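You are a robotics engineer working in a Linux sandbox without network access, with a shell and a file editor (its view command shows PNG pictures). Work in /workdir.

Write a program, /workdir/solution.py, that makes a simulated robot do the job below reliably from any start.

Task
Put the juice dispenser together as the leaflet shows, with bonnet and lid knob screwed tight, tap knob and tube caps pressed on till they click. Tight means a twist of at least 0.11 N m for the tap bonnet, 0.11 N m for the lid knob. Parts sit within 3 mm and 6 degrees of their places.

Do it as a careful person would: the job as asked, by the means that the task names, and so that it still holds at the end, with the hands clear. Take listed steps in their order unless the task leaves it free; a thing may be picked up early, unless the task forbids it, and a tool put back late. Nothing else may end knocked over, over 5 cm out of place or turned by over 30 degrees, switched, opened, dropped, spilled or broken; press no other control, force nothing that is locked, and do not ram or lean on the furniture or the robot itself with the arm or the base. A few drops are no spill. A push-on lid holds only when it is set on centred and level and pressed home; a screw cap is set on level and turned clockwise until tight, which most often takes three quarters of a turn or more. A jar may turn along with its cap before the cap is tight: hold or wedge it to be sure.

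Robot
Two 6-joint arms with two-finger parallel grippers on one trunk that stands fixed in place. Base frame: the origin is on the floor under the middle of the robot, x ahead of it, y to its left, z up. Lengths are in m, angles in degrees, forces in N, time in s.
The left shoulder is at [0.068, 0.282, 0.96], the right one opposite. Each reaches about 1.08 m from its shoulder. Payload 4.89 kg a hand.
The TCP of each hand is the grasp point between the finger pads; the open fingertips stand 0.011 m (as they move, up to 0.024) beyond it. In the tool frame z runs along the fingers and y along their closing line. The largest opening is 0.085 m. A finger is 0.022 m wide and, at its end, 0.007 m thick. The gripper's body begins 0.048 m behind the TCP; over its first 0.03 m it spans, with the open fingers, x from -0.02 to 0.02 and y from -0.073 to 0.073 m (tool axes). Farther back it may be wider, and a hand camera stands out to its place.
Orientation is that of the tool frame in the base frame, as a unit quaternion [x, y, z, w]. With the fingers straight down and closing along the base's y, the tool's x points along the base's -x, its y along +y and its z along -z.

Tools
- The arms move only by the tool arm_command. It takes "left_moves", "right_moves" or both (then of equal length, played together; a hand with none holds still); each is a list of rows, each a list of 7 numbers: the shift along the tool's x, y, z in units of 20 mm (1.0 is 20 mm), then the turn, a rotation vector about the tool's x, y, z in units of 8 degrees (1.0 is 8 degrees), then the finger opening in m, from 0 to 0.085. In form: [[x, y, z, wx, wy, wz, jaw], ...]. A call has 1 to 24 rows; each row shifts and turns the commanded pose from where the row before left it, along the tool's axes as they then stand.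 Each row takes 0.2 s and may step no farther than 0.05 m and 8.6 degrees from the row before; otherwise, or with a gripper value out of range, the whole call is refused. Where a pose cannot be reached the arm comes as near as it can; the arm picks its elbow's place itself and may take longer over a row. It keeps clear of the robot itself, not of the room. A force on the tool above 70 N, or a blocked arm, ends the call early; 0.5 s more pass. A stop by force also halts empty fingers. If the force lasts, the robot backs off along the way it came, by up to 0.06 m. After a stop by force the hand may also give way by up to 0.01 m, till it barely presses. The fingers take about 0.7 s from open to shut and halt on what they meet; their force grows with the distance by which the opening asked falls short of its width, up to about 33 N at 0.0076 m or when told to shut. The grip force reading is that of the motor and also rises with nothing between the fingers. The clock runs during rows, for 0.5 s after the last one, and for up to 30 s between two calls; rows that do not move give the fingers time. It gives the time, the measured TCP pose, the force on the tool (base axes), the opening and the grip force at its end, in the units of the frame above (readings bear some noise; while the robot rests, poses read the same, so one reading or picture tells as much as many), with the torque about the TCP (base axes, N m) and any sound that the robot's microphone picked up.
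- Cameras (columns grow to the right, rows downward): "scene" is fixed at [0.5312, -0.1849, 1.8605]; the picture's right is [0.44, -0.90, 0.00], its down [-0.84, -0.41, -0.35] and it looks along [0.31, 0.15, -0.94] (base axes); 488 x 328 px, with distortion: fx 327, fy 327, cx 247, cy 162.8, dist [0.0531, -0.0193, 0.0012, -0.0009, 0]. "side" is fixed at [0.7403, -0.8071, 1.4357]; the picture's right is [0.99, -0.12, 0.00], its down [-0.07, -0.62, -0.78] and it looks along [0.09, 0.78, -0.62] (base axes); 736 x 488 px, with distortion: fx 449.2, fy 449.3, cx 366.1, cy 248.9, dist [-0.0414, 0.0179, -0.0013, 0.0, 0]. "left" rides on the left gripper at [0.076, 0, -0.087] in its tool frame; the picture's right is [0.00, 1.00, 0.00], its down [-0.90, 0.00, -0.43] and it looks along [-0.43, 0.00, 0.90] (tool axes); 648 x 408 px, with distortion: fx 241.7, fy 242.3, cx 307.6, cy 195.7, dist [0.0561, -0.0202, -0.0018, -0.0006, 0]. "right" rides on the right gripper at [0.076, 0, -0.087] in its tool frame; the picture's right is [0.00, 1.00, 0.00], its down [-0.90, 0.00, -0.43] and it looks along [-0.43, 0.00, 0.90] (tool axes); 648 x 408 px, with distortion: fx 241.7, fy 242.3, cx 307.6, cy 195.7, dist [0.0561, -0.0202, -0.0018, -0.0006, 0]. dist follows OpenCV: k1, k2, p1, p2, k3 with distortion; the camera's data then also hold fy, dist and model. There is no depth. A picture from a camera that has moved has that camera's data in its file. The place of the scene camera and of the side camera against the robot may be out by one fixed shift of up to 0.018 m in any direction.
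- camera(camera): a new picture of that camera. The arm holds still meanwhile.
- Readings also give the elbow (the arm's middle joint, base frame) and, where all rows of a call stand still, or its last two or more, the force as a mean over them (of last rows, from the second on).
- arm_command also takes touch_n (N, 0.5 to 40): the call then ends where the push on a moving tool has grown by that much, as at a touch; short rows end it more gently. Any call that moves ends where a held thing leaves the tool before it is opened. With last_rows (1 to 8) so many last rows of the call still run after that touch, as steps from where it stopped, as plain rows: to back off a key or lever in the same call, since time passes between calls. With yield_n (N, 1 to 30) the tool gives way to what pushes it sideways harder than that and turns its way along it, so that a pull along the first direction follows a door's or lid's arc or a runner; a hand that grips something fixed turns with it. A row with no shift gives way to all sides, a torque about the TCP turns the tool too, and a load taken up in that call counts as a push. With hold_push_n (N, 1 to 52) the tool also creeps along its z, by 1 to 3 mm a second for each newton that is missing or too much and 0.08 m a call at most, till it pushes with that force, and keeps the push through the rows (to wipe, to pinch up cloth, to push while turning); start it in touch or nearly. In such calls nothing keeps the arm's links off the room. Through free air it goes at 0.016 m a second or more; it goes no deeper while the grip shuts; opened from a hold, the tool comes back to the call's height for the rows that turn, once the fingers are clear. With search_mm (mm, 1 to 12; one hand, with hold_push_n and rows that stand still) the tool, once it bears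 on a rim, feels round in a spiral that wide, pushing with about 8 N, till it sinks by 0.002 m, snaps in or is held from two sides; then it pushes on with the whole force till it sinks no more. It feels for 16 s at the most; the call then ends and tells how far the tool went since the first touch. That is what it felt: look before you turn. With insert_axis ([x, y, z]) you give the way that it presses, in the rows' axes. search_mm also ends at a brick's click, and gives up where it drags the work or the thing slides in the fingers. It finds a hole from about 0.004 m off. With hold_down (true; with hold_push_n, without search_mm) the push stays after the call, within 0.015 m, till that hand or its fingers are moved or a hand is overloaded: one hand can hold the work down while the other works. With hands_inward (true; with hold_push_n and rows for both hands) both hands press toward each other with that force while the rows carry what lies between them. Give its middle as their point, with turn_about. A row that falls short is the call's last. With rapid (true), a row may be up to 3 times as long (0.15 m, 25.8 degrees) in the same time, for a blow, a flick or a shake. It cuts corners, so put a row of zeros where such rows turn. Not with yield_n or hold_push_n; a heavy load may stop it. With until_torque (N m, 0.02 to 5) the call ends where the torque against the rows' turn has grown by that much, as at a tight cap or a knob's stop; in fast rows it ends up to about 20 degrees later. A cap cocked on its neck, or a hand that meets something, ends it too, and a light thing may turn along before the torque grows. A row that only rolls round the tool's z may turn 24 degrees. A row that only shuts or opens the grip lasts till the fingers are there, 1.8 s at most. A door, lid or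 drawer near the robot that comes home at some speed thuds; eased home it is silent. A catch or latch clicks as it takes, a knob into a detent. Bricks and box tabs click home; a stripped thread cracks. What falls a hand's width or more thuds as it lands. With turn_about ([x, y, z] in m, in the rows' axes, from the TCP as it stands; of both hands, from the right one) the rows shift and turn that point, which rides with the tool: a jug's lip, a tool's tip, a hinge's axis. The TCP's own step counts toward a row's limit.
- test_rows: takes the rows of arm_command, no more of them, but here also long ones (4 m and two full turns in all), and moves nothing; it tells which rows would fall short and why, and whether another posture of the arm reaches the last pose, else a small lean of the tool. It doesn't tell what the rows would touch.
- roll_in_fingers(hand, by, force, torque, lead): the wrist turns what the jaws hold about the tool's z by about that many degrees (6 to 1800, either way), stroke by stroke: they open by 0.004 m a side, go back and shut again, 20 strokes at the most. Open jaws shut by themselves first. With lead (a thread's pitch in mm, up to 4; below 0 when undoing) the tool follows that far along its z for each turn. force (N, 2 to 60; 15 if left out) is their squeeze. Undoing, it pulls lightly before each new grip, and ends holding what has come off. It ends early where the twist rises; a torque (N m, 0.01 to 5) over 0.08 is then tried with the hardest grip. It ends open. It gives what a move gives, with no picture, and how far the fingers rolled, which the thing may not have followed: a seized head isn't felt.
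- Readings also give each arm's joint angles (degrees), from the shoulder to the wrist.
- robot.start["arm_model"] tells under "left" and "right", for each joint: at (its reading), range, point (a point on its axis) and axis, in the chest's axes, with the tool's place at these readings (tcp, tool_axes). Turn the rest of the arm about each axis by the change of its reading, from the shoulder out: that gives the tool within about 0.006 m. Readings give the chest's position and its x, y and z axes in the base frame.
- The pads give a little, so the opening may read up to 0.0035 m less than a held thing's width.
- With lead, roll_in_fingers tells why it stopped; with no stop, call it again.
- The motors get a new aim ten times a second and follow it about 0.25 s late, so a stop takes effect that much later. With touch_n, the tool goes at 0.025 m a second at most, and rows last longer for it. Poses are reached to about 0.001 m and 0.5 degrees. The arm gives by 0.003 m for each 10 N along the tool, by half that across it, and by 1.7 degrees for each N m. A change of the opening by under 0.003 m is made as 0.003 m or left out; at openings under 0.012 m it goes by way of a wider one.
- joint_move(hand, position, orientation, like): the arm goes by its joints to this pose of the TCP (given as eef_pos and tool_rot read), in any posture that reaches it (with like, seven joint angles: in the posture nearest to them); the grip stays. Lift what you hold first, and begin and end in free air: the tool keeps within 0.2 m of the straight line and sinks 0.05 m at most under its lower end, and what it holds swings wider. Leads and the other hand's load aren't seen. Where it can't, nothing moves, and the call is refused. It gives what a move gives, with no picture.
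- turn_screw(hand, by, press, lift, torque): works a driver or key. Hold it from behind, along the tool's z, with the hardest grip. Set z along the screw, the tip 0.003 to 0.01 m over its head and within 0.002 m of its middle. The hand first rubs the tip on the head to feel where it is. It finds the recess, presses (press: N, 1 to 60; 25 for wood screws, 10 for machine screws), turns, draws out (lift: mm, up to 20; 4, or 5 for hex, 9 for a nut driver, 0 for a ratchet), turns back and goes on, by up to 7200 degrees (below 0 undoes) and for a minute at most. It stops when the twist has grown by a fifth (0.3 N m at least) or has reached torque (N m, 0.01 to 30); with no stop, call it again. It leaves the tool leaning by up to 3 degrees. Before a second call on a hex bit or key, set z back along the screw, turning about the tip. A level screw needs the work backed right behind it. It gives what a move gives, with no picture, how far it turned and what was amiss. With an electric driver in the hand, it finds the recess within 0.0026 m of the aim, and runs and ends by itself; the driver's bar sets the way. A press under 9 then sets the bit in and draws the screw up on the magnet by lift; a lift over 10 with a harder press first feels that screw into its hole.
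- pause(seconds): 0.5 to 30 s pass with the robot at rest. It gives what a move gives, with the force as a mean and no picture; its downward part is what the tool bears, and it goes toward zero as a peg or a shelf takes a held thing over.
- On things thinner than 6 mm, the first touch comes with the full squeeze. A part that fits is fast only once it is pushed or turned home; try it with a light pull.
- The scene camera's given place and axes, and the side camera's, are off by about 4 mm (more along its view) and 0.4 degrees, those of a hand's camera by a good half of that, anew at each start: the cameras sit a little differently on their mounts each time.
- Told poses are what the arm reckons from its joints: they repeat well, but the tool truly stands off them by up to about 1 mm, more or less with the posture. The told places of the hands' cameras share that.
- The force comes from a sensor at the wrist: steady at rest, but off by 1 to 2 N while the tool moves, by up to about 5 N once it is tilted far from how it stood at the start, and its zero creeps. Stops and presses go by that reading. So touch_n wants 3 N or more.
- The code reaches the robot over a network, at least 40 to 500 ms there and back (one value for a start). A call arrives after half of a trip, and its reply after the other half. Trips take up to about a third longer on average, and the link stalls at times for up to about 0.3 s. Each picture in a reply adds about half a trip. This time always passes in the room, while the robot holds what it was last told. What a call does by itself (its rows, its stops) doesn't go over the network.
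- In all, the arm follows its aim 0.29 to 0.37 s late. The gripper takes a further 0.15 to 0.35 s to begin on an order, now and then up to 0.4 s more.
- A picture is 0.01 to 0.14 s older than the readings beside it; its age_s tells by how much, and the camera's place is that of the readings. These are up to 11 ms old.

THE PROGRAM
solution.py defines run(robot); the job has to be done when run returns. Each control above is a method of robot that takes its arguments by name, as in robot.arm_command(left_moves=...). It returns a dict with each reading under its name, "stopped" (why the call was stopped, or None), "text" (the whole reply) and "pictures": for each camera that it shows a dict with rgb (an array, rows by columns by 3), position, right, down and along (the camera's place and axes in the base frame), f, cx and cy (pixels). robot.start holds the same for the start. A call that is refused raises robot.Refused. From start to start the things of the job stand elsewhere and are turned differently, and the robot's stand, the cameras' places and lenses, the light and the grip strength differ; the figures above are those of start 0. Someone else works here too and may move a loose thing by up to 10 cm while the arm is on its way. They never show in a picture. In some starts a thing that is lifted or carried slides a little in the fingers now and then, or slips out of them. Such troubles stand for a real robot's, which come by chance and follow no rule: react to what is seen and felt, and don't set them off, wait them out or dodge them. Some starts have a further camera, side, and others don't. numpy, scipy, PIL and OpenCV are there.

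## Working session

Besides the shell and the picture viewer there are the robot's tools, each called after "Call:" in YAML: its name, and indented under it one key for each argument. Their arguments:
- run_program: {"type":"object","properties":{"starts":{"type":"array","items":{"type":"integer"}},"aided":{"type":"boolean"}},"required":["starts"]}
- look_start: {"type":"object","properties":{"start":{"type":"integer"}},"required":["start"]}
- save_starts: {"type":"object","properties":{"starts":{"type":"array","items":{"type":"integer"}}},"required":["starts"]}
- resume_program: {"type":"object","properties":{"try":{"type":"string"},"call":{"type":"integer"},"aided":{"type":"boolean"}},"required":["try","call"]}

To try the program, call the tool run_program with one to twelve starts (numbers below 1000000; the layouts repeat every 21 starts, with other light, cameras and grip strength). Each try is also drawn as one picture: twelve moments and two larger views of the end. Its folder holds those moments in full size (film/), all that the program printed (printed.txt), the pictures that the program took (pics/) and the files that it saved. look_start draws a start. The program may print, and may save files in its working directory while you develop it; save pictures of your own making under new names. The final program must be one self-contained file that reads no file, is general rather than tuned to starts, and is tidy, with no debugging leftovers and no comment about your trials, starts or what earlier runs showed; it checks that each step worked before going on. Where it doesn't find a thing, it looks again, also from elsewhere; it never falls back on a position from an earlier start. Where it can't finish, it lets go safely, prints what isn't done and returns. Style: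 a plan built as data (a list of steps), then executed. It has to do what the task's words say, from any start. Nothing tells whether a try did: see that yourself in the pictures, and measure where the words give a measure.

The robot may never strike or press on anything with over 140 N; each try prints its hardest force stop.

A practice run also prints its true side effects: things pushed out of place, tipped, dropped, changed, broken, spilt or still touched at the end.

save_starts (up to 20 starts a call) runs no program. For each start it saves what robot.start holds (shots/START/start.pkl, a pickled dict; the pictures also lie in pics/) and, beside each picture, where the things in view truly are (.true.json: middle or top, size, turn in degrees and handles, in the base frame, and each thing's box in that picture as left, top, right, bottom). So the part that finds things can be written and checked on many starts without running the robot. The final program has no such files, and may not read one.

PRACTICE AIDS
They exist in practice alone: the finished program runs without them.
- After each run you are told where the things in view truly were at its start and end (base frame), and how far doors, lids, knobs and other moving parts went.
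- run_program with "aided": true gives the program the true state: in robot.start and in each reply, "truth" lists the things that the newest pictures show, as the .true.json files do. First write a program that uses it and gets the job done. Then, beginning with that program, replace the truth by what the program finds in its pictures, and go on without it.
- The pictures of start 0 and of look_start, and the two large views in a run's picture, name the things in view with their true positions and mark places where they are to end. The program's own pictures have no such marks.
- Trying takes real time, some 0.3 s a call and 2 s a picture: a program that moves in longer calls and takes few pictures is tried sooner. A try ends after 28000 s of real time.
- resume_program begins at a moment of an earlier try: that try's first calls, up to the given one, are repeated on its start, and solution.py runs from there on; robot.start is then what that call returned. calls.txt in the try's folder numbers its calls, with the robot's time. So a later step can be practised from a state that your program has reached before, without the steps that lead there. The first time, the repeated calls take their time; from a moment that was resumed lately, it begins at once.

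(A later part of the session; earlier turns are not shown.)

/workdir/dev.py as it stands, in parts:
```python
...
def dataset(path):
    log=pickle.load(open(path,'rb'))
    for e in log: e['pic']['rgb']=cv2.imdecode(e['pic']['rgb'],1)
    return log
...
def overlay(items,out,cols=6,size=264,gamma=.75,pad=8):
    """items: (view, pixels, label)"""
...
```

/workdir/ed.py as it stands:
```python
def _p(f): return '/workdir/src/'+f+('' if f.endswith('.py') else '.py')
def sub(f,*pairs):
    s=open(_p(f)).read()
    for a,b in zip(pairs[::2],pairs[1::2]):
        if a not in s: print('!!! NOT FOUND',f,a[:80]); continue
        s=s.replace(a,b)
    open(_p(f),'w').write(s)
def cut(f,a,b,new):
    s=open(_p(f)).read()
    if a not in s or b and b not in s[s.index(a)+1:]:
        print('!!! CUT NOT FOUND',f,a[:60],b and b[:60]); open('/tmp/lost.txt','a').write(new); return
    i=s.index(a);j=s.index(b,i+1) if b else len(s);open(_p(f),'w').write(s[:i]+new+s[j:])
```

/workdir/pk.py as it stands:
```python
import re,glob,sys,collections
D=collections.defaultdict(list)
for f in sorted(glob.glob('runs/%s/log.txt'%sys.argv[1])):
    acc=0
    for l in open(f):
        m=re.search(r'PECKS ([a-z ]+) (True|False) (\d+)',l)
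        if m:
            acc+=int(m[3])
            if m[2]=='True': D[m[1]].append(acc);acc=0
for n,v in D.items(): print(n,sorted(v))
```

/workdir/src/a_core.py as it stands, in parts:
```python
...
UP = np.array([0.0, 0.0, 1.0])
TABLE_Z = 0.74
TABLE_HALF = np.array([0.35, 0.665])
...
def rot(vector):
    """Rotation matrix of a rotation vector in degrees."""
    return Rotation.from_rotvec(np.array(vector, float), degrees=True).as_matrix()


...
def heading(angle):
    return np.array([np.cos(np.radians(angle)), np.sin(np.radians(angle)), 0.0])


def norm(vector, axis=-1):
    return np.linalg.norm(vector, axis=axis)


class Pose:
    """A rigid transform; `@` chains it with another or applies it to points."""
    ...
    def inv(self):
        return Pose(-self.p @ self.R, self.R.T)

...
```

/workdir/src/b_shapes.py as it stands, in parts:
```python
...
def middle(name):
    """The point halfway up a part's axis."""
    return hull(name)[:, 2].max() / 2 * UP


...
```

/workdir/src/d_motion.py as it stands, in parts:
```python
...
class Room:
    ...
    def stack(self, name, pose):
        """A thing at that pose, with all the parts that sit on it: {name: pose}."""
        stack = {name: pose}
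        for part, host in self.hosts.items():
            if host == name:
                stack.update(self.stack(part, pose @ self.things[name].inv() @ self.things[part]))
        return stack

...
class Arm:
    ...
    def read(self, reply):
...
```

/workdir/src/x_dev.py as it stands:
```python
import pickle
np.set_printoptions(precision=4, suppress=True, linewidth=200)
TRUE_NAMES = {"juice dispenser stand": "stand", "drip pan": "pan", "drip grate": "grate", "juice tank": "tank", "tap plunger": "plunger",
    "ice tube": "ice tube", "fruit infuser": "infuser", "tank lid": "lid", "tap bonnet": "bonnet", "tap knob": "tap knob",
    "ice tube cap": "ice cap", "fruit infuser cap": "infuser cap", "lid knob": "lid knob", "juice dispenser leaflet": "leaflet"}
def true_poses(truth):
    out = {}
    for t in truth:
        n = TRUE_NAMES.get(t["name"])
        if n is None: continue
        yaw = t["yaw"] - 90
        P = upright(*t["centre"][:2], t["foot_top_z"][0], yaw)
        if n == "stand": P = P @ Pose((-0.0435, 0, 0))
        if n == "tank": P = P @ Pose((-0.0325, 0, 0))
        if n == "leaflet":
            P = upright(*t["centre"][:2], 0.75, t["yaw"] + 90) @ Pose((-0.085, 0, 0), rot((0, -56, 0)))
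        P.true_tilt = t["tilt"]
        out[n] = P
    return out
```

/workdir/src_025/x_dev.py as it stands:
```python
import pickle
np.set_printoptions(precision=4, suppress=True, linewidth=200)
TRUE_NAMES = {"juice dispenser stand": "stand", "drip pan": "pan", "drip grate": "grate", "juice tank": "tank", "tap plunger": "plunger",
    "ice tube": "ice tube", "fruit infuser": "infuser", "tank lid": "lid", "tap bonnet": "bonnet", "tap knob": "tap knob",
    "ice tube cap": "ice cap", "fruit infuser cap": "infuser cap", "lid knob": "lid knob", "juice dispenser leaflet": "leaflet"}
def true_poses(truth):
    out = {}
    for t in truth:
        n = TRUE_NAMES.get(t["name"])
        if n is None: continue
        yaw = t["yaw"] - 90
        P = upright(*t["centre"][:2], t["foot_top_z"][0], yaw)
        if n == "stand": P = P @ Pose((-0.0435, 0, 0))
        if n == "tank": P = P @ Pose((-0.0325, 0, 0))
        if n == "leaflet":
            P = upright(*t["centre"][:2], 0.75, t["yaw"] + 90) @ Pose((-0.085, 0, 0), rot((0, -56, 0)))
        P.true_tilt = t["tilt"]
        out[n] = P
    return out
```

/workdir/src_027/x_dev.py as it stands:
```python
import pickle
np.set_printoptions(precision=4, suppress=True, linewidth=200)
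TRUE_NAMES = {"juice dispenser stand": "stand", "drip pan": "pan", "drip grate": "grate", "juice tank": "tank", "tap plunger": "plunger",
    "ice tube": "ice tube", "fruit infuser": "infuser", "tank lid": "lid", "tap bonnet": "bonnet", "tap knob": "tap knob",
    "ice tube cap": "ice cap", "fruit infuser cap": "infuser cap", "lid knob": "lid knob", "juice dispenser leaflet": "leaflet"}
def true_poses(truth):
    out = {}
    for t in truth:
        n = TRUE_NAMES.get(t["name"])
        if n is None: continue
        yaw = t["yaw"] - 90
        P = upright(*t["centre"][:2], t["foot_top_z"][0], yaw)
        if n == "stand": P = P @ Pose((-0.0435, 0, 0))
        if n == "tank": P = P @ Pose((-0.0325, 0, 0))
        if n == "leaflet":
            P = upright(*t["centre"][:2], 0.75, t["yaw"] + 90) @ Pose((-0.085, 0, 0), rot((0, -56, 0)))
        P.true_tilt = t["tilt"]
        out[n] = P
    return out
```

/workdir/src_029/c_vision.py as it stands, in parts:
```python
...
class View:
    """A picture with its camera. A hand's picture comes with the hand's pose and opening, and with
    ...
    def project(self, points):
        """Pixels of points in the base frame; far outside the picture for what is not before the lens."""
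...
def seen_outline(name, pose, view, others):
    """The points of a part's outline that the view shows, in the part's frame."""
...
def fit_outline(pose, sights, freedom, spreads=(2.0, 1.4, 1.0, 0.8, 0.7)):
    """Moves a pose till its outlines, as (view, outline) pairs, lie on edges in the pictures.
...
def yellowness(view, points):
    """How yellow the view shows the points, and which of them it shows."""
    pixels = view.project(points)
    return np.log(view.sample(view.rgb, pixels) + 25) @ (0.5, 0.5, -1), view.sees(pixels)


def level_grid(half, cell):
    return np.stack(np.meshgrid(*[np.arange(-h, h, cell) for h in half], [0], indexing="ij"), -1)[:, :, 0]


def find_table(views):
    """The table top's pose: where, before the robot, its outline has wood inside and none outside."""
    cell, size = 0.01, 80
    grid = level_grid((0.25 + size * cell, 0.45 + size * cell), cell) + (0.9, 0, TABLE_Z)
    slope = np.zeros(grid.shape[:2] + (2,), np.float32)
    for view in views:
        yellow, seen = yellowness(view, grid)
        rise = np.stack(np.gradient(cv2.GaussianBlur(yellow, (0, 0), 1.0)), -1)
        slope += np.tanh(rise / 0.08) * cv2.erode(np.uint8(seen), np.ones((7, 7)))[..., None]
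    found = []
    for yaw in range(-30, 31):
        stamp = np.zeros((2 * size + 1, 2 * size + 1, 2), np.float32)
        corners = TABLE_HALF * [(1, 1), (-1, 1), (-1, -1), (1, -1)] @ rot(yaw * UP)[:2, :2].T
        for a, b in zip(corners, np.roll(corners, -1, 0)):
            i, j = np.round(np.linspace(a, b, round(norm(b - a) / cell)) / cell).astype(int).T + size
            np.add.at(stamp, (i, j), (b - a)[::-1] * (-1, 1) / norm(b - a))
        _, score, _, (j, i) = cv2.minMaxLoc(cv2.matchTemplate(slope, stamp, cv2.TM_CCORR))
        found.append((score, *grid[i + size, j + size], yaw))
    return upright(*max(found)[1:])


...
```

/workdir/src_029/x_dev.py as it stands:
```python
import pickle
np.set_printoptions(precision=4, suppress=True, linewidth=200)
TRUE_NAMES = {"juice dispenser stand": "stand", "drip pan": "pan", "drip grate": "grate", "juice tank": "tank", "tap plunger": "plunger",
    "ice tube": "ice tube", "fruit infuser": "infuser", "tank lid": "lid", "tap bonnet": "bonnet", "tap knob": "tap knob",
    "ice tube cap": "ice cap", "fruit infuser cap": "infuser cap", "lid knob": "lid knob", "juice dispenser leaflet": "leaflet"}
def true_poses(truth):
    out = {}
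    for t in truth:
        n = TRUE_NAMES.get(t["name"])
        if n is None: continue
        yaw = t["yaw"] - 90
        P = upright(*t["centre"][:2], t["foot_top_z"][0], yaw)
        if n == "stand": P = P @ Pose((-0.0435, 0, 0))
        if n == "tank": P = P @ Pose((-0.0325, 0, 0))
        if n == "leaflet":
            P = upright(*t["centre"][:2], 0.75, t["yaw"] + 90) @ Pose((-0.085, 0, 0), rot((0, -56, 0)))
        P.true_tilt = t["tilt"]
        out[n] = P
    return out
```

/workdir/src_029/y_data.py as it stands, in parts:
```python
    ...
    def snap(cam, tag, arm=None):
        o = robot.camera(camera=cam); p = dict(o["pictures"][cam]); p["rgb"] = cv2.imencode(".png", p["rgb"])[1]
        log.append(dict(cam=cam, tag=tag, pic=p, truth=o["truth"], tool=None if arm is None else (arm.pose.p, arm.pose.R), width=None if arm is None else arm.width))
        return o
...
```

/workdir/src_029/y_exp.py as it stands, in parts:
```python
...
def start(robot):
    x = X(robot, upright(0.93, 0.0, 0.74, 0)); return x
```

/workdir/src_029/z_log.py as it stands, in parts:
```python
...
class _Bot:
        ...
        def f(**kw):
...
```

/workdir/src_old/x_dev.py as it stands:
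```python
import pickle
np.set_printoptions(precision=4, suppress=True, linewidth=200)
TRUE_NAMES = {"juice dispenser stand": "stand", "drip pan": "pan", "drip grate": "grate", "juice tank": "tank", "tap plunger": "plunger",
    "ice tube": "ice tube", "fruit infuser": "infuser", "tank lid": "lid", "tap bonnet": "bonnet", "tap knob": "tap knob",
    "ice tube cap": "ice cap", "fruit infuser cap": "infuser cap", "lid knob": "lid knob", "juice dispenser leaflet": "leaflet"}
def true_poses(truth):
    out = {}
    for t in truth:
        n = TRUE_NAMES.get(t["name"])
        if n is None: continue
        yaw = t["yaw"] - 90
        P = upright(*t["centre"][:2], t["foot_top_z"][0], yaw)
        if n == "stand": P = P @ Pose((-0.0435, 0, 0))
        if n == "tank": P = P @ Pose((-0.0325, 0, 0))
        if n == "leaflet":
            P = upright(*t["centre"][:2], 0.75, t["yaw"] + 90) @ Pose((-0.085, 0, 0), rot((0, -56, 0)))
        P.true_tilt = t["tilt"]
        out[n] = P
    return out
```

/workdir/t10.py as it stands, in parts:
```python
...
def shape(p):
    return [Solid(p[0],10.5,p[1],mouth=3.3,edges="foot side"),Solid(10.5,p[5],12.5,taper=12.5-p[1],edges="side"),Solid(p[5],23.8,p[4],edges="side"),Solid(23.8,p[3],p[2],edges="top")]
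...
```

```bash
cd /workdir && cat > t29.py <<'E'
# table finding on all start pictures
from dev import *
import json, multiprocessing as mp
TB=pickle.load(open('v/tables.pkl','rb'))
def load(f):
    p=json.load(open(f[:-4]+'.json'));p['rgb']=np.array(Image.open(f).convert('RGB'));return p
S0=pickle.load(open('shots/0/start.pkl','rb'))
def tool(S,n): return Pose(S[n+'_eef_pos'],Rotation.from_quat(S[n+'_tool_rot']).as_matrix())
REL={n:View(S0['pictures'][n]).pose.inv()@tool(S0,n) for n in ('left','right')}
def views(d):
    if d.startswith('shots'):
        S=pickle.load(open(d+'/start.pkl','rb'));P=S['pictures'];return int(d[6:]),[View(P['scene'])]+[View(P[n],tool(S,n)) for n in ('left','right')]
    V=[View(load(d+'/pics/000_scene.png'))]
    for n in ('left','right'): p=load(d+f'/pics/000_{n}.png');V.append(View(p,View(p).pose@REL[n]))
    return int(d.split('start')[1]),V
def scores(views):
    cell, size = 0.01, 100
    grid = level_grid((0.25 + size * cell, 0.55 + size * cell), cell) + (0.9, 0, TABLE_Z)
    slope = np.zeros(grid.shape[:2] + (3,), np.float32);n=0.1
    for view in views:
        yellow, seen = yellowness(view, grid)
        rise = np.stack(np.gradient(cv2.GaussianBlur(yellow, (0, 0), 1.0)), -1)
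        slope[...,:2] += np.tanh(rise / 0.08) * cv2.erode(np.uint8(seen), np.ones((7, 7)))[..., None]
        slope[...,2] += seen*np.tanh((yellow-np.percentile(yellow[seen],(10,90)).mean())/0.1);n=n+seen
    slope[...,2]/=n
    E=[];A=[];B=[]
    G=level_grid(((size+.5)*cell,)*2,cell)+(cell/2,cell/2,0)
    for yaw in range(-30, 31):
        stamp = np.zeros((2 * size + 1, 2 * size + 1, 2), np.float32)
        corners = TABLE_HALF * [(1, 1), (-1, 1), (-1, -1), (1, -1)] @ rot(yaw * UP)[:2, :2].T
        for a, b in zip(corners, np.roll(corners, -1, 0)):
            i, j = np.round(np.linspace(a, b, round(norm(b - a) / cell)) / cell).astype(int).T + size
            np.add.at(stamp, (i, j), (b - a)[::-1] * (-1, 1) / norm(b - a))
        E.append(cv2.matchTemplate(slope[...,:2].copy(), stamp, cv2.TM_CCORR))
        out=(np.abs(G@rot(yaw*UP))[...,:2]-TABLE_HALF).max(-1)[:2*size+1,:2*size+1]
        A.append(cv2.matchTemplate(slope[...,2].copy(), np.float32(out<0), cv2.TM_CCORR))
        B.append(cv2.matchTemplate(slope[...,2].copy(), np.float32((out>0)&(out<.2)), cv2.TM_CCORR))
    return np.array(E),np.array(A),np.array(B),grid[size:-size,size:-size],slope[...,2]
def one(d):
    try: k,V=views(d)
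    except Exception as e: return None
    E,A,B,g,w=scores(V);T=Pose(*TB[k%21]);near=norm(g-T.p)<.15;o=[]
    for S in (E,A/100,(A-B)/100,E+(A-B)/100,E+(A-B)/30):
        y,i,j=np.unravel_index(S.argmax(),S.shape);o+=[norm(g[i,j]-T.p),abs(y-30-T.yaw),1-S[:,~near].max()/S[:,near].max()]
    return d,o,w
if __name__=='__main__':
    cv2.setNumThreads(1)
    D=sorted(glob.glob('shots/*'))+sorted(glob.glob('runs/0[23]*'))
    with mp.Pool(2) as p: R=[r for r in p.map(one,D) if r]
    O=np.array([r[1] for r in R]);print(len(O))
    for c in range(0,O.shape[1],3): print('err',np.sort(O[:,c])[-5:].round(2),'yaw',np.sort(O[:,c+1])[-5:].round(0),'margin',np.sort(O[:,c+2])[:5].round(2),[R[k][0] for k in np.argsort(O[:,c+2])[:3]])
    ks=list(np.argsort(O[:,2])[:6])+list(np.argsort(-O[:,6])[:6])
    Image.fromarray(np.uint8(127+127*np.vstack([np.hstack([R[k][2] for k in ks[i:i+4]]) for i in (0,4,8)]))).save('v/a.png')
E
OMP_NUM_THREADS=1 python3 t29.py
```

```text
146
err [0.03 0.03 0.04 0.04 0.07] yaw [2. 2. 3. 3. 3.] margin [0.01 0.02 0.03 0.03 0.07] ['runs/025_start72', 'shots/9026', 'runs/032_start133']
err [0.7  0.74 0.74 0.8  0.81] yaw [ 7.  7. 16. 26. 33.] margin [-4.94 -3.33 -2.07 -1.59 -1.38] ['shots/9026', 'runs/027_start101', 'shots/9010']
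err [0.14 0.48 0.62 0.63 0.65] yaw [ 9. 11. 12. 19. 20.] margin [-0.61 -0.5  -0.13 -0.07  0.  ] ['runs/026_start94', 'runs/025_start72', 'runs/032_start137']
err [0.03 0.03 0.03 0.04 0.07] yaw [2. 2. 3. 3. 3.] margin [0.02 0.04 0.05 0.07 0.07] ['shots/9026', 'runs/030_start119', 'runs/025_start72']
err [0.03 0.03 0.04 0.5  0.51] yaw [2. 2. 3. 3. 3.] margin [-0.05 -0.02  0.02  0.03  0.07] ['runs/026_start94', 'runs/025_start72', 'shots/9026']
```

View /workdir/v/a.png

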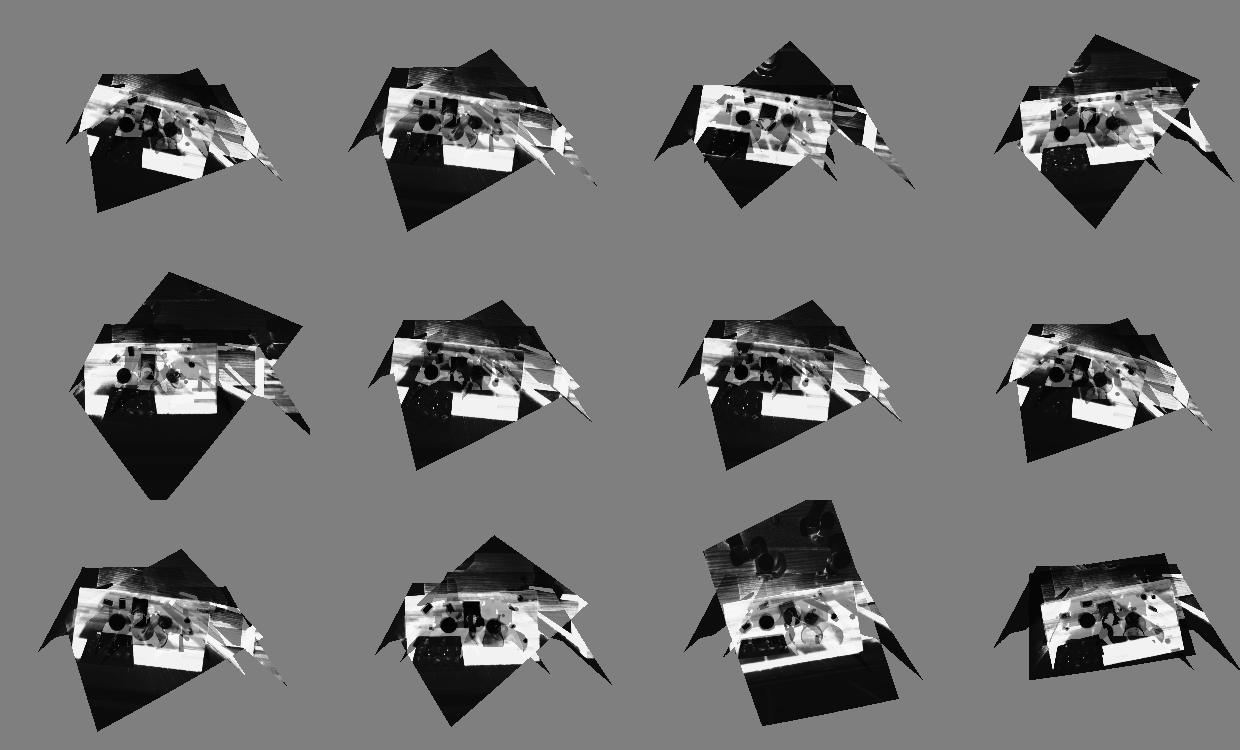

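```bash
cd /workdir && python3 - <<'E'
import re
s=open('t29.py').read()
s=s.replace("slope[...,2]/=n","slope[...,2]=np.maximum(slope[...,2]/n,0)")
s=s.replace("np.float32(out<0)","np.float32((out>0)&(out<.3)&((G@rot(yaw*UP))[:2*size+1,:2*size+1,1]<0))")
s=s.replace("(E,A/100,(A-B)/100,E+(A-B)/100,E+(A-B)/30)","(E,E-B/20,E-B/10,E-A/20,E-A/10,E*(1-(g[...,1]/.9)**2),E*(1-(g[...,1]/.6)**4),(E-A/20)*(1-(g[...,1]/.6)**4))")
open('t29.py','w').write(s)
E
OMP_NUM_THREADS=1 python3 t29.py; python3 - <<'E'
from dev import *
TB=pickle.load(open('v/tables.pkl','rb'))
for k in range(21): T=Pose(*TB[k]);print(k,T.p[:2],round(T.yaw),T.inv().p[:2].round(2))
E
```

```text
146
err [0.03 0.03 0.04 0.04 0.07] yaw [2. 2. 3. 3. 3.] margin [0.01 0.02 0.03 0.03 0.07] ['runs/025_start72', 'shots/9026', 'runs/032_start133']
err [0.03 0.03 0.04 0.07 0.48] yaw [2. 2. 3. 3. 3.] margin [-0.01  0.02  0.08  0.09  0.1 ] ['shots/9026', 'runs/030_start119', 'runs/025_start72']
err [0.03 0.03 0.07 0.48 0.52] yaw [2. 2. 3. 3. 3.] margin [-0.05 -0.01  0.03  0.13  0.14] ['shots/9026', 'runs/030_start119', 'runs/026_start94']
err [0.03 0.03 0.03 0.04 0.07] yaw [2. 2. 3. 3. 3.] margin [0.01 0.06 0.09 0.12 0.12] ['runs/025_start72', 'shots/9026', 'runs/026_start94']
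err [0.03 0.03 0.03 0.04 0.07] yaw [2. 2. 3. 3. 3.] margin [0.01 0.09 0.1  0.12 0.12] ['runs/025_start72', 'runs/026_start94', 'shots/9026']
err [0.03 0.03 0.04 0.04 0.07] yaw [2. 2. 3. 3. 3.] margin [0.03 0.05 0.06 0.07 0.07] ['shots/9026', 'shots/8', 'runs/029_start113']
err [0.03 0.03 0.04 0.04 0.07] yaw [2. 2. 3. 3. 3.] margin [0.04 0.04 0.06 0.09 0.1 ] ['runs/025_start72', 'shots/9026', 'runs/030_start119']
err [0.03 0.03 0.03 0.04 0.07] yaw [2. 2. 3. 3. 3.] margin [0.04 0.09 0.09 0.1  0.11] ['runs/025_start72', 'shots/8', 'runs/029_start113']
0 [ 0.98 -0.03] 3 [-0.98  0.08]
1 [ 0.89 -0.26] -12 [-0.92  0.07]
2 [0.9  0.26] 11 [-0.93 -0.08]
3 [0.92 0.17] 9 [-0.94 -0.02]
4 [0.96 0.  ] 1 [-0.96  0.02]
5 [0.91 0.14] 2 [-0.91 -0.11]
6 [ 0.93 -0.08] -8 [-0.93 -0.05]
7 [ 0.92 -0.12] -9 [-0.93 -0.03]
8 [0.91 0.26] 14 [-0.95 -0.03]
9 [ 0.97 -0.08] -14 [-0.96 -0.16]
10 [ 0.93 -0.1 ] -6 [-0.94  0.  ]
11 [0.92 0.06] 2 [-0.92 -0.03]
12 [0.93 0.13] 11 [-0.94  0.05]
13 [0.94 0.03] 5 [-0.94  0.05]
14 [0.94 0.02] 6 [-0.94  0.08]
15 [0.95 0.02] 4 [-0.95  0.05]
16 [ 0.95 -0.19] -8 [-0.97  0.06]
17 [ 0.94 -0.15] -7 [-0.95  0.03]
18 [ 0.94 -0.07] -3 [-0.94  0.02]
19 [ 0.93 -0.06] 0 [-0.93  0.06]
20 [ 0.94 -0.1 ] 0 [-0.94  0.1 ]
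```

```bash
cd /workdir && python3 - <<'E'
s=open('t29.py').read()
s=s.replace("(E,E-B/20,E-B/10,E-A/20,E-A/10,E*(1-(g[...,1]/.9)**2),E*(1-(g[...,1]/.6)**4),(E-A/20)*(1-(g[...,1]/.6)**4))","(E,E*(1-(Y/.75)**2),E*(1-Y**2))")
s=s.replace("o=[]\n","o=[];Y=np.array([g@heading(y+90) for y in range(-30,31)])\n")
open('t29.py','w').write(s)
E
OMP_NUM_THREADS=1 python3 t29.py
```

```text
146
err [0.03 0.03 0.04 0.04 0.07] yaw [2. 2. 3. 3. 3.] margin [0.01 0.02 0.03 0.03 0.07] ['runs/025_start72', 'shots/9026', 'runs/032_start133']
err [0.03 0.03 0.04 0.04 0.19] yaw [2. 2. 3. 3. 3.] margin [-0.    0.07  0.12  0.12  0.14] ['runs/025_start72', 'runs/030_start119', 'shots/9026']
err [0.03 0.03 0.04 0.04 0.07] yaw [2. 2. 3. 3. 3.] margin [0.   0.05 0.09 0.11 0.14] ['runs/025_start72', 'runs/030_start119', 'shots/9026']
```

```bash
cd /workdir && python3 - <<'E'
from ed import *
sub('c_vision.py','''    """The table top's pose: where, before the robot, its outline has wood inside and none outside."""''','''    """The table top's pose: where its outline has wood inside and none outside, with the robot before its middle."""''',
'''        _, score, _, (j, i) = cv2.minMaxLoc(cv2.matchTemplate(slope, stamp, cv2.TM_CCORR))
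        found.append((score, *grid[i + size, j + size], yaw))''','''        aside = centres @ heading(yaw + 90)
        _, score, _, (j, i) = cv2.minMaxLoc(cv2.matchTemplate(slope, stamp, cv2.TM_CCORR) * (1 - aside ** 2))
        found.append((score, *centres[i, j], yaw))''',
'''    found = []
    for yaw in range(-30, 31):''','''    centres, found = grid[size:-size, size:-size], []
    for yaw in range(-30, 31):''')
E
for s in 134 142 137; do echo == $s; grep -n -B14 -A3 -m1 "TROUBLE in \(position\|take\)" runs/032_start$s/log.txt | cut -c1-200; done
```

```text
== 134
11-[71 p20 154]     watch 11 ['stand 0.79', 'pan 0.89']
12-[71 p20 154]   picked lid right lean 20 cost 5 goal [ 0.841 -0.296  0.74 ] 0
13-[83 p21 186]     spot pan 0.87 moved 1.4 err [-1.1 -1.7 -0.1] yaw 0.4 tilt 0.0/0
14-[89 p22 194]     load pan 0.81 slide 0.0 turn 0.3 err [-0.6 -0.8 -0.7] yaw 0.5 tilt 0.3/0
15-[90 p23 194]     watch 10 ['stand 0.81', 'bonnet 0.95']
16-[90 p23 194]   picked pan left lean 0 cost 0 goal [ 0.827 -0.009  0.74 ] 0
17-[100 p24 216]     spot plunger 0.72 moved 0.8 err [ 0.1 -2.  -0.3] tilt 0.0/0
18-[106 p25 224]     load plunger 0.55 slide 0.0 turn 0.2 err [-0.1 -0.6 -0.3] tilt 0.2/0
19-[107 p26 224]     watch 10 ['stand 0.82', 'lid 0.87']
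20-[107 p26 224]   picked plunger left lean 0 cost 0 goal [ 0.7   -0.029  0.74 ] 0
21-[117 p27 244]     spot stand 0.74 moved 0.9 err [ 0.1 -2.   0. ] yaw 0.6 tilt 0.0/0
22-[121 p27 250]       f [ 5.   1.4 -5.3] tq -0.03 z 0.8787 None
23-[122 p27 252]       f [-6.4 -6.4  0.3] tq -0.10 z 0.8777 stopped in row 8 (le
24-[123 p27 253]       f [-7.3 -5.6  2.3] tq -0.11 z 0.8777 None
25:[125 p27 257] TROUBLE in position the stand does not slide support 0.74 ([0.796, 0.232, 0.803], 0)
26-[127 p28 261]     watch UNKNOWN 12 ['lid 0.86', 'pan 0.93']
27-[166 p40 316] SURVEY bonnet err [ 1.5 -2.8 -0.1] tilt 0.0/0
28-[166 p40 316]   site [-0.07 -0.06  0.  ] []
== 142
1-[3 p1 5]     watch UNKNOWN 0 []
2-[40 p13 57] SURVEY 
3-[40 p13 57]   site [-0.09  0.04  0.  ] []
4-[44 p14 84]     spot stand 0.74 moved 0.3 err [ 1.2  0.1 -0. ] yaw -0.2 tilt 0.0/0
5-[48 p14 91]       f [ 0.9  0.3 -7.1] tq 0.08 z 0.8788 None
6-[49 p14 94]       f [-5.1  6.7 -0.1] tq 0.05 z 0.8788 stopped in row 10 (r
7-[50 p14 94]       f [-5.   6.3  0. ] tq 0.12 z 0.8788 None
8:[52 p14 99] TROUBLE in position the stand does not slide support 0.74 ([0.824, -0.158, 0.803], 0)
9-[54 p15 103]     watch UNKNOWN 13 ['lid 0.96', 'grate 0.98']
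10-[92 p27 156] SURVEY 
11-[92 p27 156]   site [-0.06  0.    0.  ] ['tap knob']
== 137
1-[3 p1 6]     watch UNKNOWN 0 []
2-[40 p13 53] SURVEY 
3-[40 p13 53]   site [-0.05  0.01  0.  ] ['tap knob']
4-[46 p14 98]     spot tap knob 0.76 moved 0.4 err [ 0.6  0.9 -0.2] tilt 0.0/0
5-[52 p15 106]     load tap knob 0.81 slide 1.6 turn 1.1 err [ 0.3  0.1 -1.7] tilt 1.1/0
6-[53 p16 106]     watch 10 ['stand 0.83', 'lid 0.94']
7-[53 p16 106]   picked tap knob left lean 0 cost 0 goal [0.747 0.231 0.74 ] 0
8-[64 p17 129]     spot stand 0.72 moved 0.3 err [ 0.5  0.6 -0. ] yaw -0.2 tilt 0.0/0
9:[68 p17 136] TROUBLE in take the fingers did not get hold of the stand support 0.72 ([0.736, 0.112, 0.803], 0)
10-[70 p18 141]     watch UNKNOWN 13 ['stand 0.05', 'tank 0.85']
11-[109 p30 192] SURVEY 
12-[109 p30 192]   site [0. 0. 0.] []
```

```bash
cd /workdir && cat runs/0{27,28,29,30,32}*/printed.txt | grep Trying | sed 's/.*: //' | sort | uniq -c | sort -rn; ls -d runs/0{27,28,29,30,32}* | wc -l; grep -n -B8 -A3 -m3 "TROUBLE" runs/032_start130/log.txt | cut -c1-200
```

```text
     13 the left arm finds no free way
     12 no hand can get at the bonnet
     10 the ice tube slipped out of the fingers
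      9 the plunger slipped out of the fingers
      8 the pan slipped out of the fingers
      8 the infuser slipped out of the fingers
      7 the lid slipped out of the fingers
      7 the infuser cap slipped out of the fingers
      7 the bonnet slipped out of the fingers
      6 no hand can get at the plunger
      5 the ice cap slipped out of the fingers
      4 the pan does not enter its seat
      3 the tap knob slipped out of the fingers
      3 the tap knob is not to be seen
      3 the stand does not slide
      3 the lid is not where it was
      3 the infuser cap does not enter its seat
      3 the fingers met something at the ice cap
      2 the tank slid in the fingers
      2 the stand is not where it was
      2 the right hand cannot look over the table
      2 the right arm finds no free way
      2 the plunger slid in the fingers
      2 the plunger does not sit right in the fingers
      2 the pan is not where it was
      2 the pan does not sit in its place
      2 the lid is not to be seen
      2 the left arm met something on its way
      2 the ice tube slid in the fingers
      2 the ice tube did not stay where it was put
      2 the grate slid in the fingers
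      2 the fingers did not get hold of the grate
      2 no hand can get at the lid
      2 no hand can get at the ice tube
      1 there is no place where both arms can work on the stand
      1 the tap knob is not where it was
      1 the tap does not come to the middle of its notch
      1 the tank slipped out of the fingers
      1 the tank is not where it was
      1 the tank does not come straight
      1 the right arm met something on its way
      1 the pan is not to be seen
      1 the lid knob slipped out of the fingers
      1 the lid knob does not sit right in the fingers
      1 the infuser slid in the fingers
      1 the ice cap is not where it was
      1 the ice cap does not enter its seat
      1 the grate slipped out of the fingers
      1 the grate is not where it was
      1 the fingers did not get hold of the stand
      1 the fingers did not get hold of the lid
      1 the fingers did not get hold of the bonnet
      1 the bonnet is not where it was
      1 no hand can get at the infuser cap
43
37-[159 p35 383]     watch 8 ['bonnet 0.88', 'tank 0.98']
38-[159 p35 383]   picked pan left lean 0 cost 6 goal [0.841 0.158 0.752] 0
39-[163 p36 400]     load pan 0.86 slide 0.0 turn 0.2 err [-0.3  0.9 -1.6] yaw -0.4 tilt 0.5/0
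40-[163 p36 400]     spot stand 0.82 moved 0.2 err [ 0.8  1.6 -0. ] yaw -0.2 tilt 0.0/0
41-[168 p36 408]   PECKS pan True 1 0.3 4.6!
42-[172 p37 413]     spot stand 0.74 moved 0.3 err [ 0.5  1.8 -0. ] yaw -0.1 tilt 0.0/0
43-[172 p37 413]     spot pan 0.80 moved 1.2 err [0.4 1.2 3.3] yaw 0.2 tilt 3.0/0
44-[172 p37 413]     seat pan False [-0.1 -0.5  3.4] tilt 3.0 proud 5.1
45:[172 p37 413] TROUBLE in place the pan does not sit in its place support 0.80 ([0.841, 0.156, 0.762], 0)
46-[175 p38 420]     watch UNKNOWN 13 ['stand 0.88', 'tank 0.98']
47-[214 p50 483] SURVEY pan err [-0.6  1.2  3.3] yaw 0.1 tilt 3.0/0
48-[214 p50 483]   site [0. 0. 0.] []
--
56-[230 p54 523]     spot stand 0.74 moved 0.7 err [ 0.7  1.3 -0. ] yaw -0.1 tilt 0.0/0
57-[238 p54 536]   PECKS pan True 2 1.5! 0.2 4.6!
58-[242 p55 540]     spot stand 0.70 moved 0.3 err [ 0.4  1.5 -0. ] yaw -0.1 tilt 0.0/0
59-[242 p55 540]     spot pan 0.90 moved 2.5 err [ 0.2  0.8 -0.3] yaw 0.1 tilt 0.3/0
60-[242 p55 540]     seat pan True [ 0.3 -0.5 -0.2] tilt 0.3 proud 0.1
61-[242 p55 540] DONE place the pan true off [ 0.6 -0.   0. ] yaw 0 tilt 0
62-[249 p56 559]     spot grate 0.62 moved 0.9 err [ 0.3 -0.2 -0.6] yaw -0.3 tilt 0.0/0
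63-[255 p57 569]     load grate 0.50 slide -0.2 turn 6.0 err [-0.7  0.3 -0.5] yaw -0.9 tilt 6.0/0
64:[258 p57 576] TROUBLE in pick the grate slid in the fingers support 0.50 ([0.759, -0.365, 0.756], 0)
65-[260 p58 580]     watch UNKNOWN 13 ['grate 0.88', 'stand 0.95']
66-[299 p70 641] SURVEY 
67-[299 p70 641]   site [0. 0. 0.] []
68-[299 p70 641] DONE position the stand 
69-[304 p71 662]     spot grate 0.64 moved 0.5 err [ 0.4  0.  -0.6] yaw -1.2 tilt 0.0/0
70-[310 p72 671]     load grate 0.56 slide -0.2 turn 6.6 err [-1.7 -0.3 -0.2] yaw -0.3 tilt 6.6/0
71:[313 p72 678] TROUBLE in pick the grate slid in the fingers support 0.56 ([0.759, -0.365, 0.756], 0)
72-[315 p73 682]     watch UNKNOWN 13 ['grate 0.90', 'stand 0.96']
73-[353 p85 740]     standing grate 0.63 err [-0.3  0.6 -0.6] yaw -0.6 tilt 0.0/0
74-[353 p85 740]     lying grate: m0.64 e99 err [-0.2  0.6 -1.3] yaw -0.5 tilt 0.4/0 | m0.60 e85 err [ 82.6 524.1  12.9] yaw -67.7 tilt 178.5/0 | m0.59 e77 err [-89.2 579.4   1.1] yaw 83.6 tilt 2.4/0
```

```bash
cd /workdir && grep -n -B4 -A1  "TROUBLE in spot_load" runs/032_start1{39,41}/log.txt | cut -c1-200;  grep -n -B4 -A1  "TROUBLE in pick" runs/032_start1{42,34}/log.txt | cut -c1-200; cat show.py; python3 pk.py "032_*"
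```

```text
runs/032_start139/log.txt-66-[237 p57 477]     spot tank 0.74 moved 0.3 err [0.4 0.1 1. ] yaw -0.1 tilt 0.1/0
runs/032_start139/log.txt-67-[237 p57 477]     seat tank True [-0.5 -0.1  0.6] tilt 0.1 proud 0.8
runs/032_start139/log.txt-68-[237 p57 477] DONE place the tank true off [-1.  0.  0.] yaw 0 tilt 0
runs/032_start139/log.txt-69-[243 p58 497]     spot plunger 0.70 moved 0.2 err [-0.2 -0.4 -0.4] tilt 0.0/0
runs/032_start139/log.txt:70:[249 p59 505] TROUBLE in spot_load the plunger does not sit right in the fingers support 0.34 ([0.8, -0.127, 0.794], 0)
runs/032_start139/log.txt-71-[254 p60 516]     watch UNKNOWN 11 ['stand 0.57', 'infuser cap 0.95']
runs/032_start139/log.txt-72-[293 p72 572] SURVEY 
runs/032_start139/log.txt-73-[298 p73 592]     spot plunger 0.70 moved 0.4 err [-0.3 -0.3 -0.2] tilt 0.0/0
runs/032_start139/log.txt:74:[304 p74 600] TROUBLE in spot_load the plunger does not sit right in the fingers support 0.30 ([0.8, -0.127, 0.794], 0)
runs/032_start139/log.txt-75-[309 p75 612]     watch UNKNOWN 11 ['plunger 0.95', 'lid 0.97']
--
runs/032_start141/log.txt-269-[622 p106 1398]     spot lid knob 0.89 moved 0.6 err [-0.3  0.2  0.5] tilt 0.0/0
runs/032_start141/log.txt-270-[628 p107 1409]     load lid knob 0.75 slide -0.1 turn 0.1 err [-0.5 -0.6 -0.3] tilt 0.1/0
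runs/032_start141/log.txt-271-[629 p108 1409]     watch 1 ['leaflet 0.99']
runs/032_start141/log.txt-272-[629 p108 1409]   picked lid knob left lean 0 cost 0 goal [0.802 0.158 1.005] 0
runs/032_start141/log.txt:273:[632 p109 1417] TROUBLE in spot_load the lid knob does not sit right in the fingers support 0.25 ([0.808, 0.159, 1.101], 6)
runs/032_start141/log.txt-274-[641 p110 1449]     watch UNKNOWN 2 ['stand 0.96', 'leaflet 0.99']
runs/032_start142/log.txt-45-[176 p43 328]     seat grate True [-0.3 -0.4  0.3] tilt 0.3 proud 0.5
runs/032_start142/log.txt-46-[176 p43 328] DONE place the grate true off [1.  0.2 0. ] yaw 0 tilt 0
runs/032_start142/log.txt-47-[181 p44 341]     spot tank 0.76 moved 0.2 err [1.1 0.9 0.4] yaw -0.1 tilt 0.0/0
runs/032_start142/log.txt-48-[187 p45 349]     load tank 0.42 slide 16.0 turn 3.2 err [  3.1  -0.5 -12.7] yaw -2.0 tilt 3.7/1
runs/032_start142/log.txt:49:[190 p45 355] TROUBLE in pick the tank slid in the fingers support 0.42 ([1.021, 0.037, 0.807], 0)
runs/032_start142/log.txt-50-[192 p46 360]     watch UNKNOWN 12 ['tank 0.53', 'stand 0.84']
--
runs/032_start142/log.txt-52-[231 p58 416]   site [0. 0. 0.] []
runs/032_start142/log.txt-53-[231 p58 416] DONE position the stand 
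runs/032_start142/log.txt-54-[236 p59 444]     spot tank 0.76 moved 0.5 err [0.8 0.  0.4] yaw 0.5 tilt 0.0/0
runs/032_start142/log.txt-55-[242 p60 453]     load tank 0.43 slide 11.8 turn 2.6 err [ 2.9 -1.3 -9.9] yaw -3.0 tilt 2.9/0
runs/032_start142/log.txt:56:[245 p60 460] TROUBLE in pick the tank slid in the fingers support 0.43 ([1.018, 0.041, 0.807], 0)
runs/032_start142/log.txt-57-[247 p61 464]     watch UNKNOWN 12 ['tank 0.59', 'stand 0.96']
--
runs/032_start134/log.txt-171-[464 p83 865]     seat ice tube True [ 0.6 -0.3  0.3] tilt 0.2 proud 0.3
runs/032_start134/log.txt-172-[464 p83 865] DONE place the ice tube true off [ 0.4 -0.9  0. ] yaw 0 tilt 0
runs/032_start134/log.txt-173-[469 p84 878]     spot infuser 0.74 moved 1.0 err [ 0.1 -1.5 -0. ] tilt 0.0/0
runs/032_start134/log.txt-174-[475 p85 887]     load infuser 0.74 slide 20.2 turn 4.0 err [ 3.8 -0.3 -1.9] tilt 4.0/1
runs/032_start134/log.txt:175:[478 p85 892] TROUBLE in pick the infuser slid in the fingers support 0.74 ([0.634, 0.47, 0.796], 0)
runs/032_start134/log.txt-176-[480 p86 895]     watch UNKNOWN 7 ['stand 0.80', 'lid 0.87']
# show.py run pic:name[:after] ...  overlay of the believed outline
from dev import *
it=[]
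for a in sys.argv[1:]:
    if ':' not in a: L=snaps(a);continue
    k,n,*r=a.split(':');e=L[int(k)];v=view(e,e['m']);T=L[int(k)+1]['things'] if r==['a'] else true_poses(e['truth']) if r==['t'] else e['things']
    if n=='': it.append((v,np.array([[120,0],[528,408.]]),a));continue
    P=T[n];o=seen_outline(n,P,v,{m:p for m,p in e['things'].items() if m!=n})
    if len(o)<2: o=whole_outline(n,P,v.pose.p)
    it.append((v,v.project(P@o[:,:3]),a))
overlay(it,'v/a.png',cols=min(4,len(it)),size=380,pad=25)
pan [1, 1, 1, 1, 1, 1, 1, 1, 1, 1, 1, 2, 7]
grate [1, 1, 1, 1, 1, 1, 1, 1, 1, 1, 1, 1]
tank [1, 1, 1, 1, 1, 1, 1, 1, 3, 6, 7, 9]
plunger [1, 1, 1, 1, 1, 1, 1, 1, 1, 1, 1, 2]
bonnet [1, 1, 1, 1, 1, 1, 1, 1, 1, 1, 1, 1]
tap knob [1, 1, 1, 1, 1, 1, 1, 1, 1, 1, 1, 1]
ice tube [1, 1, 1, 1, 1, 1, 1, 1, 1, 1, 2, 2]
infuser [1, 1, 1, 1, 1, 1, 2, 2, 2, 2, 2, 3]
ice cap [1, 1, 1, 1, 1, 1, 1, 1, 2, 2, 2, 3]
infuser cap [1, 1, 1, 1, 1, 1, 1, 1, 1, 1, 5, 5]
lid [1, 1, 1, 1, 1, 1, 1, 1, 1, 1, 1, 1]
lid knob [1, 1, 1, 1, 1, 1, 1, 1, 1, 1, 2, 6]
```

```bash
cd /workdir && python3 show.py 032_start130 57:grate 72:grate 032_start139 59:plunger 74:plunger 032_start141 107:"lid knob" 109:"lid knob" 032_start142 45:tank 60:tank
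```

```text
(no output)
```

View /workdir/v/a.png

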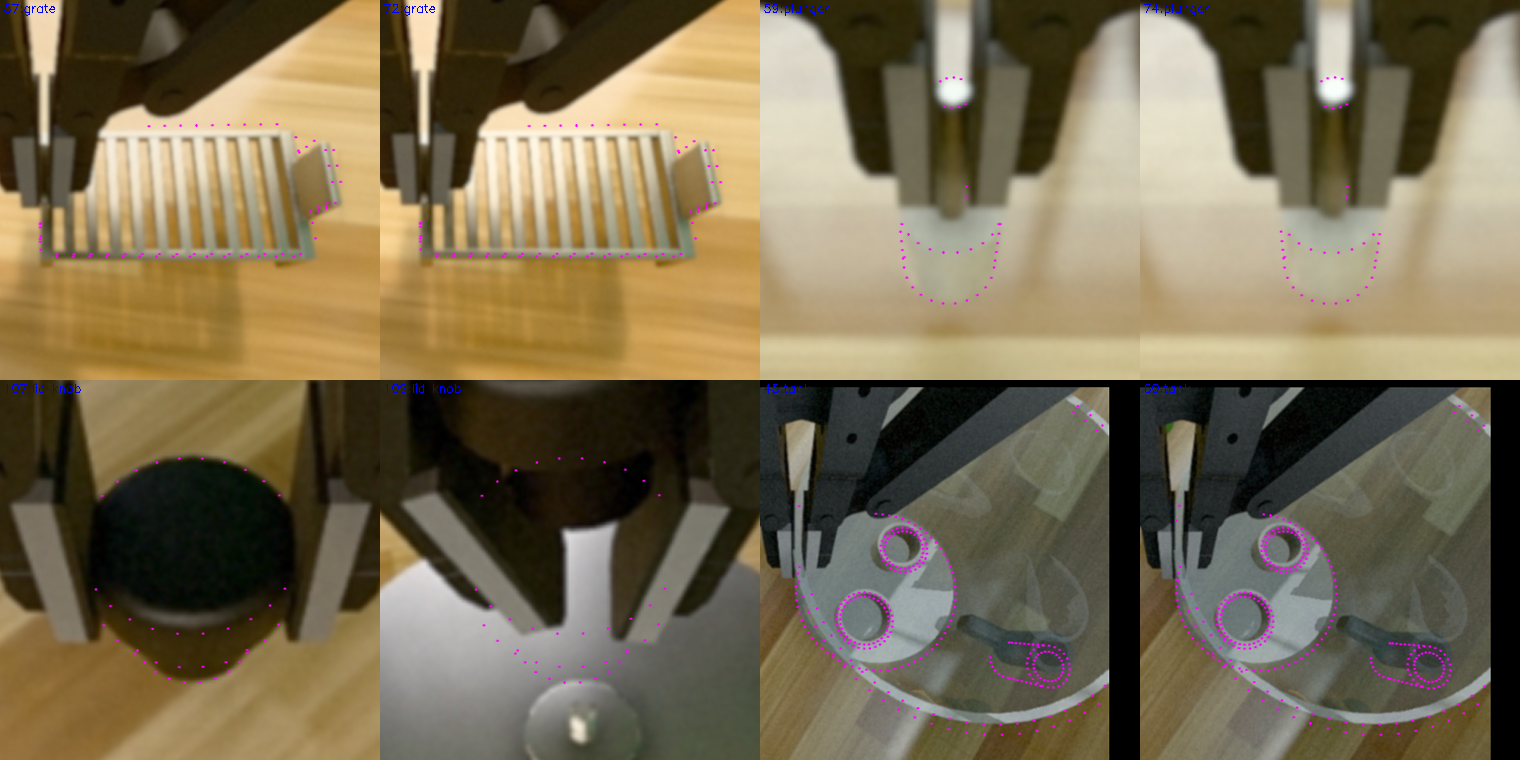

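```bash
cd /workdir && cat fitdim.py | head -60; cat > mkload.py <<'E'
from dev import *
D=[];G=[]
for d in sorted(glob.glob('runs/0*/snap.pkl')):
    run=d.split('/')[1]
    if run<'027': continue
    L=pickle.load(open(d,'rb'))
    for k,e in enumerate(L):
        e['id']='%s:%d'%(run,k+1)
        if e['load'] and e['truth'] and e['mount']: D.append(e)
        elif e['mount'] and e['truth'] and e['tag']=='place the grate' and ('take' in e['by'] or 'check_seat' in e['by'] or 'close_views' in e['by']): G.append(e)
pickle.dump(D,open('v/loads.pkl','wb'));pickle.dump(G,open('v/grates.pkl','wb'));print(len(D),len(G))
E
python3 mkload.py; ls -la v/loads.pkl
```

```text
from geo import *
from scipy.optimize import least_squares
from scipy.ndimage import map_coordinates
from PIL import Image, ImageDraw
np.set_printoptions(precision=4,suppress=True,linewidth=200)
def ring(c,r,z,n=48,a0=0,a1=360,half=None,cam=None):
    if half is not None:
        b=np.degrees(np.arctan2(cam[1]-c[1],cam[0]-c[0]))+(180 if half=='far' else 0);a0,a1=b-70,b+70;n//=2
    a=np.radians(a0+(a1-a0)*(np.arange(n)+.5)/n)
    return np.c_[c[0]+r*np.cos(a),c[1]+r*np.sin(a),np.full(n,z),-np.sin(a),np.cos(a),np.zeros(n)]
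def line(a,b,n=12):
    a=np.array(a,float);b=np.array(b,float);t=(np.arange(n)+1)/(n+1);d=(b-a)/np.linalg.norm(b-a)
    return np.c_[a+t[:,None]*(b-a),np.tile(d,(n,1))]
def sides(c,r,z0,z1,cam,n=6):
    d=cam[:2]-np.array(c);b=np.arctan2(d[1],d[0]);s=np.arccos(min(1,r/np.linalg.norm(d)))
    return np.vstack([line((c[0]+r*np.cos(b+k*s),c[1]+r*np.sin(b+k*s),z0),(c[0]+r*np.cos(b+k*s),c[1]+r*np.sin(b+k*s),z1),n) for k in(-1,1)])
def rect(c,hx,hy,z,n=12):
    P=[(c[0]+a*hx,c[1]+b*hy,z) for a,b in((-1,-1),(1,-1),(1,1),(-1,1))]
    return np.vstack([line(P[i],P[(i+1)%4],n) for i in range(4)])
def corrected(p,v,h):
    A=axes(p);q=dict(p);q['position']=np.array(p['position'])+A@np.array([v[h+k] for k in('tx','ty','tz')])/1000
    A=A@Rot.from_rotvec([v[h+k] for k in('rx','ry','rz')],degrees=True).as_matrix();q['right'],q['down'],q['along']=A.T;return q
def pts(v,name,model,p,h):
    q=corrected(p,v,h);R=Rot.from_euler('z',v.get(name+'_a',0),degrees=True).as_matrix();o=np.array([v[name+'_x'],v[name+'_y'],740+v['table']])/1000
    cam=(q['position']-o)@R*1000
    M=np.vstack(model(v,cam));X=M[:,:3]/1000@R.T+o;T=M[:,3:]@R.T
    uv=proj(q,X);t=proj(q,X+1e-4*T)-uv;t/=np.linalg.norm(t,axis=1)[:,None]
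    return uv,np.c_[-t[:,1],t[:,0]]
def edges(p,uv,n,sig):
    if 'g' not in p: p['g']=cv2.GaussianBlur(np.log(p['rgb'].astype(np.float32)+25),(0,0),0.6)
    s=np.arange(-3*sig-1,3*sig+1.01,0.25);t=np.c_[n[:,1],-n[:,0]]
    pr=0
    for k in(-1.5,0,1.5):
        P=(uv[:,None]+s[None,:,None]*n[:,None]+k*t[:,None]).astype(np.float32)
        pr=pr+cv2.remap(p['g'],P[...,0],P[...,1],cv2.INTER_CUBIC)/3
    g=np.linalg.norm(pr[:,4:]-pr[:,:-4],axis=2);s=s[2:-2]
    pk=(g[:,1:-1]>=g[:,:-2])&(g[:,1:-1]>g[:,2:])
    sc=pk*np.sqrt(g[:,1:-1])*np.exp(-.5*(s[1:-1]/sig)**2);i=sc.argmax(1)+1;r=np.arange(len(uv))
    a,b,c=g[r,i-1],g[r,i],g[r,i+1];off=s[i]+.25*.5*(a-c)/np.minimum(a-2*b+c,-1e-9)
    w=(sc.max(1)>0)*b**2/(b**2+.08**2)*((uv>3)&(uv<[645,405])).all(1)
    return uv+np.where(w>0,off,0)[:,None]*n,w
def solve(v,sd,obs,sigs=(3,2,1.5,1,1,.8)):
    keys=list(sd);x0=np.array([v[k] for k in keys],float);x=x0.copy();S=np.array([sd[k] for k in keys])
    for sig in sigs:
        v.update(zip(keys,x));E=[]
        for name,model,p,h in obs:
            uv,n=pts(v,name,model,p,h);E.append((n,)+edges(p,uv,n,sig))
        def res(x):
            v.update(zip(keys,x))
            return np.concatenate([((pts(v,*o)[0]-e)*n).sum(1)*w for o,(n,e,w) in zip(obs,E)]+[(x-x0)/S*.5])
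        r=least_squares(res,x,loss='cauchy',f_scale=sig/2.5,max_nfev=6);x=r.x
    v.update(zip(keys,x));print('mad',np.median(abs(r.fun)))
    return v
def show(v,obs,out,cols=5,size=320):
    M=Image.new('RGB',(cols*size,size*((len(obs)+cols-1)//cols)))
    for k,o in enumerate(obs):
        uv,n=pts(v,*o);lo=np.maximum(uv.min(0),0);hi=np.minimum(uv.max(0),[648,408]);c=(lo+hi)/2;r=(hi-lo).max()/2+8
        s=size/2/r;A=np.array([[-s,0,size/2+s*c[0]],[0,-s,size/2+s*c[1]]])
        im=cv2.warpAffine((255*(o[2]['rgb']/255)**.75).astype(np.uint8),A,(size,size),flags=cv2.INTER_CUBIC)
        for u in uv@A[:,:2].T+A[:,2]: cv2.circle(im,(int(u[0]*8),int(u[1]*8)),7,(255,0,255),-1,cv2.LINE_AA,3)
1263 96
-rw-r--r-- 1 agent agent 242241901 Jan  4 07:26 v/loads.pkl
```

```bash
cd /workdir && cat > t30.py <<'E'
from dev import *
G=dataset('v/grates.pkl');it=[]
for e in G:
    if 'check_seat' in e['by']: continue
    t=[t for t in e['truth'] if t['name']=='drip grate'][0]
    if t['tilt']>1: continue
    v=view(e,Pose(*e['mount']));P=true_poses(e['truth'])['grate'];o=seen_outline('grate',P,v,{})
    if len(o)<30: continue
    P,s=fit_outline(P,[(v,o)],(4,4,0,0,0,4));it.append((v,v.project(P@o[:,:3]),'%s %.2f'%(e['id'],s),'close_views' in e['by']))
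a=[i[:3] for i in it if i[3]];b=[i[:3] for i in it if not i[3]]
print(len(a),len(b))
overlay(a[-12::2]+b[-9::3],'v/a.png',cols=3,size=500,pad=6)
E
python3 t30.py
```

```text
8 48
```

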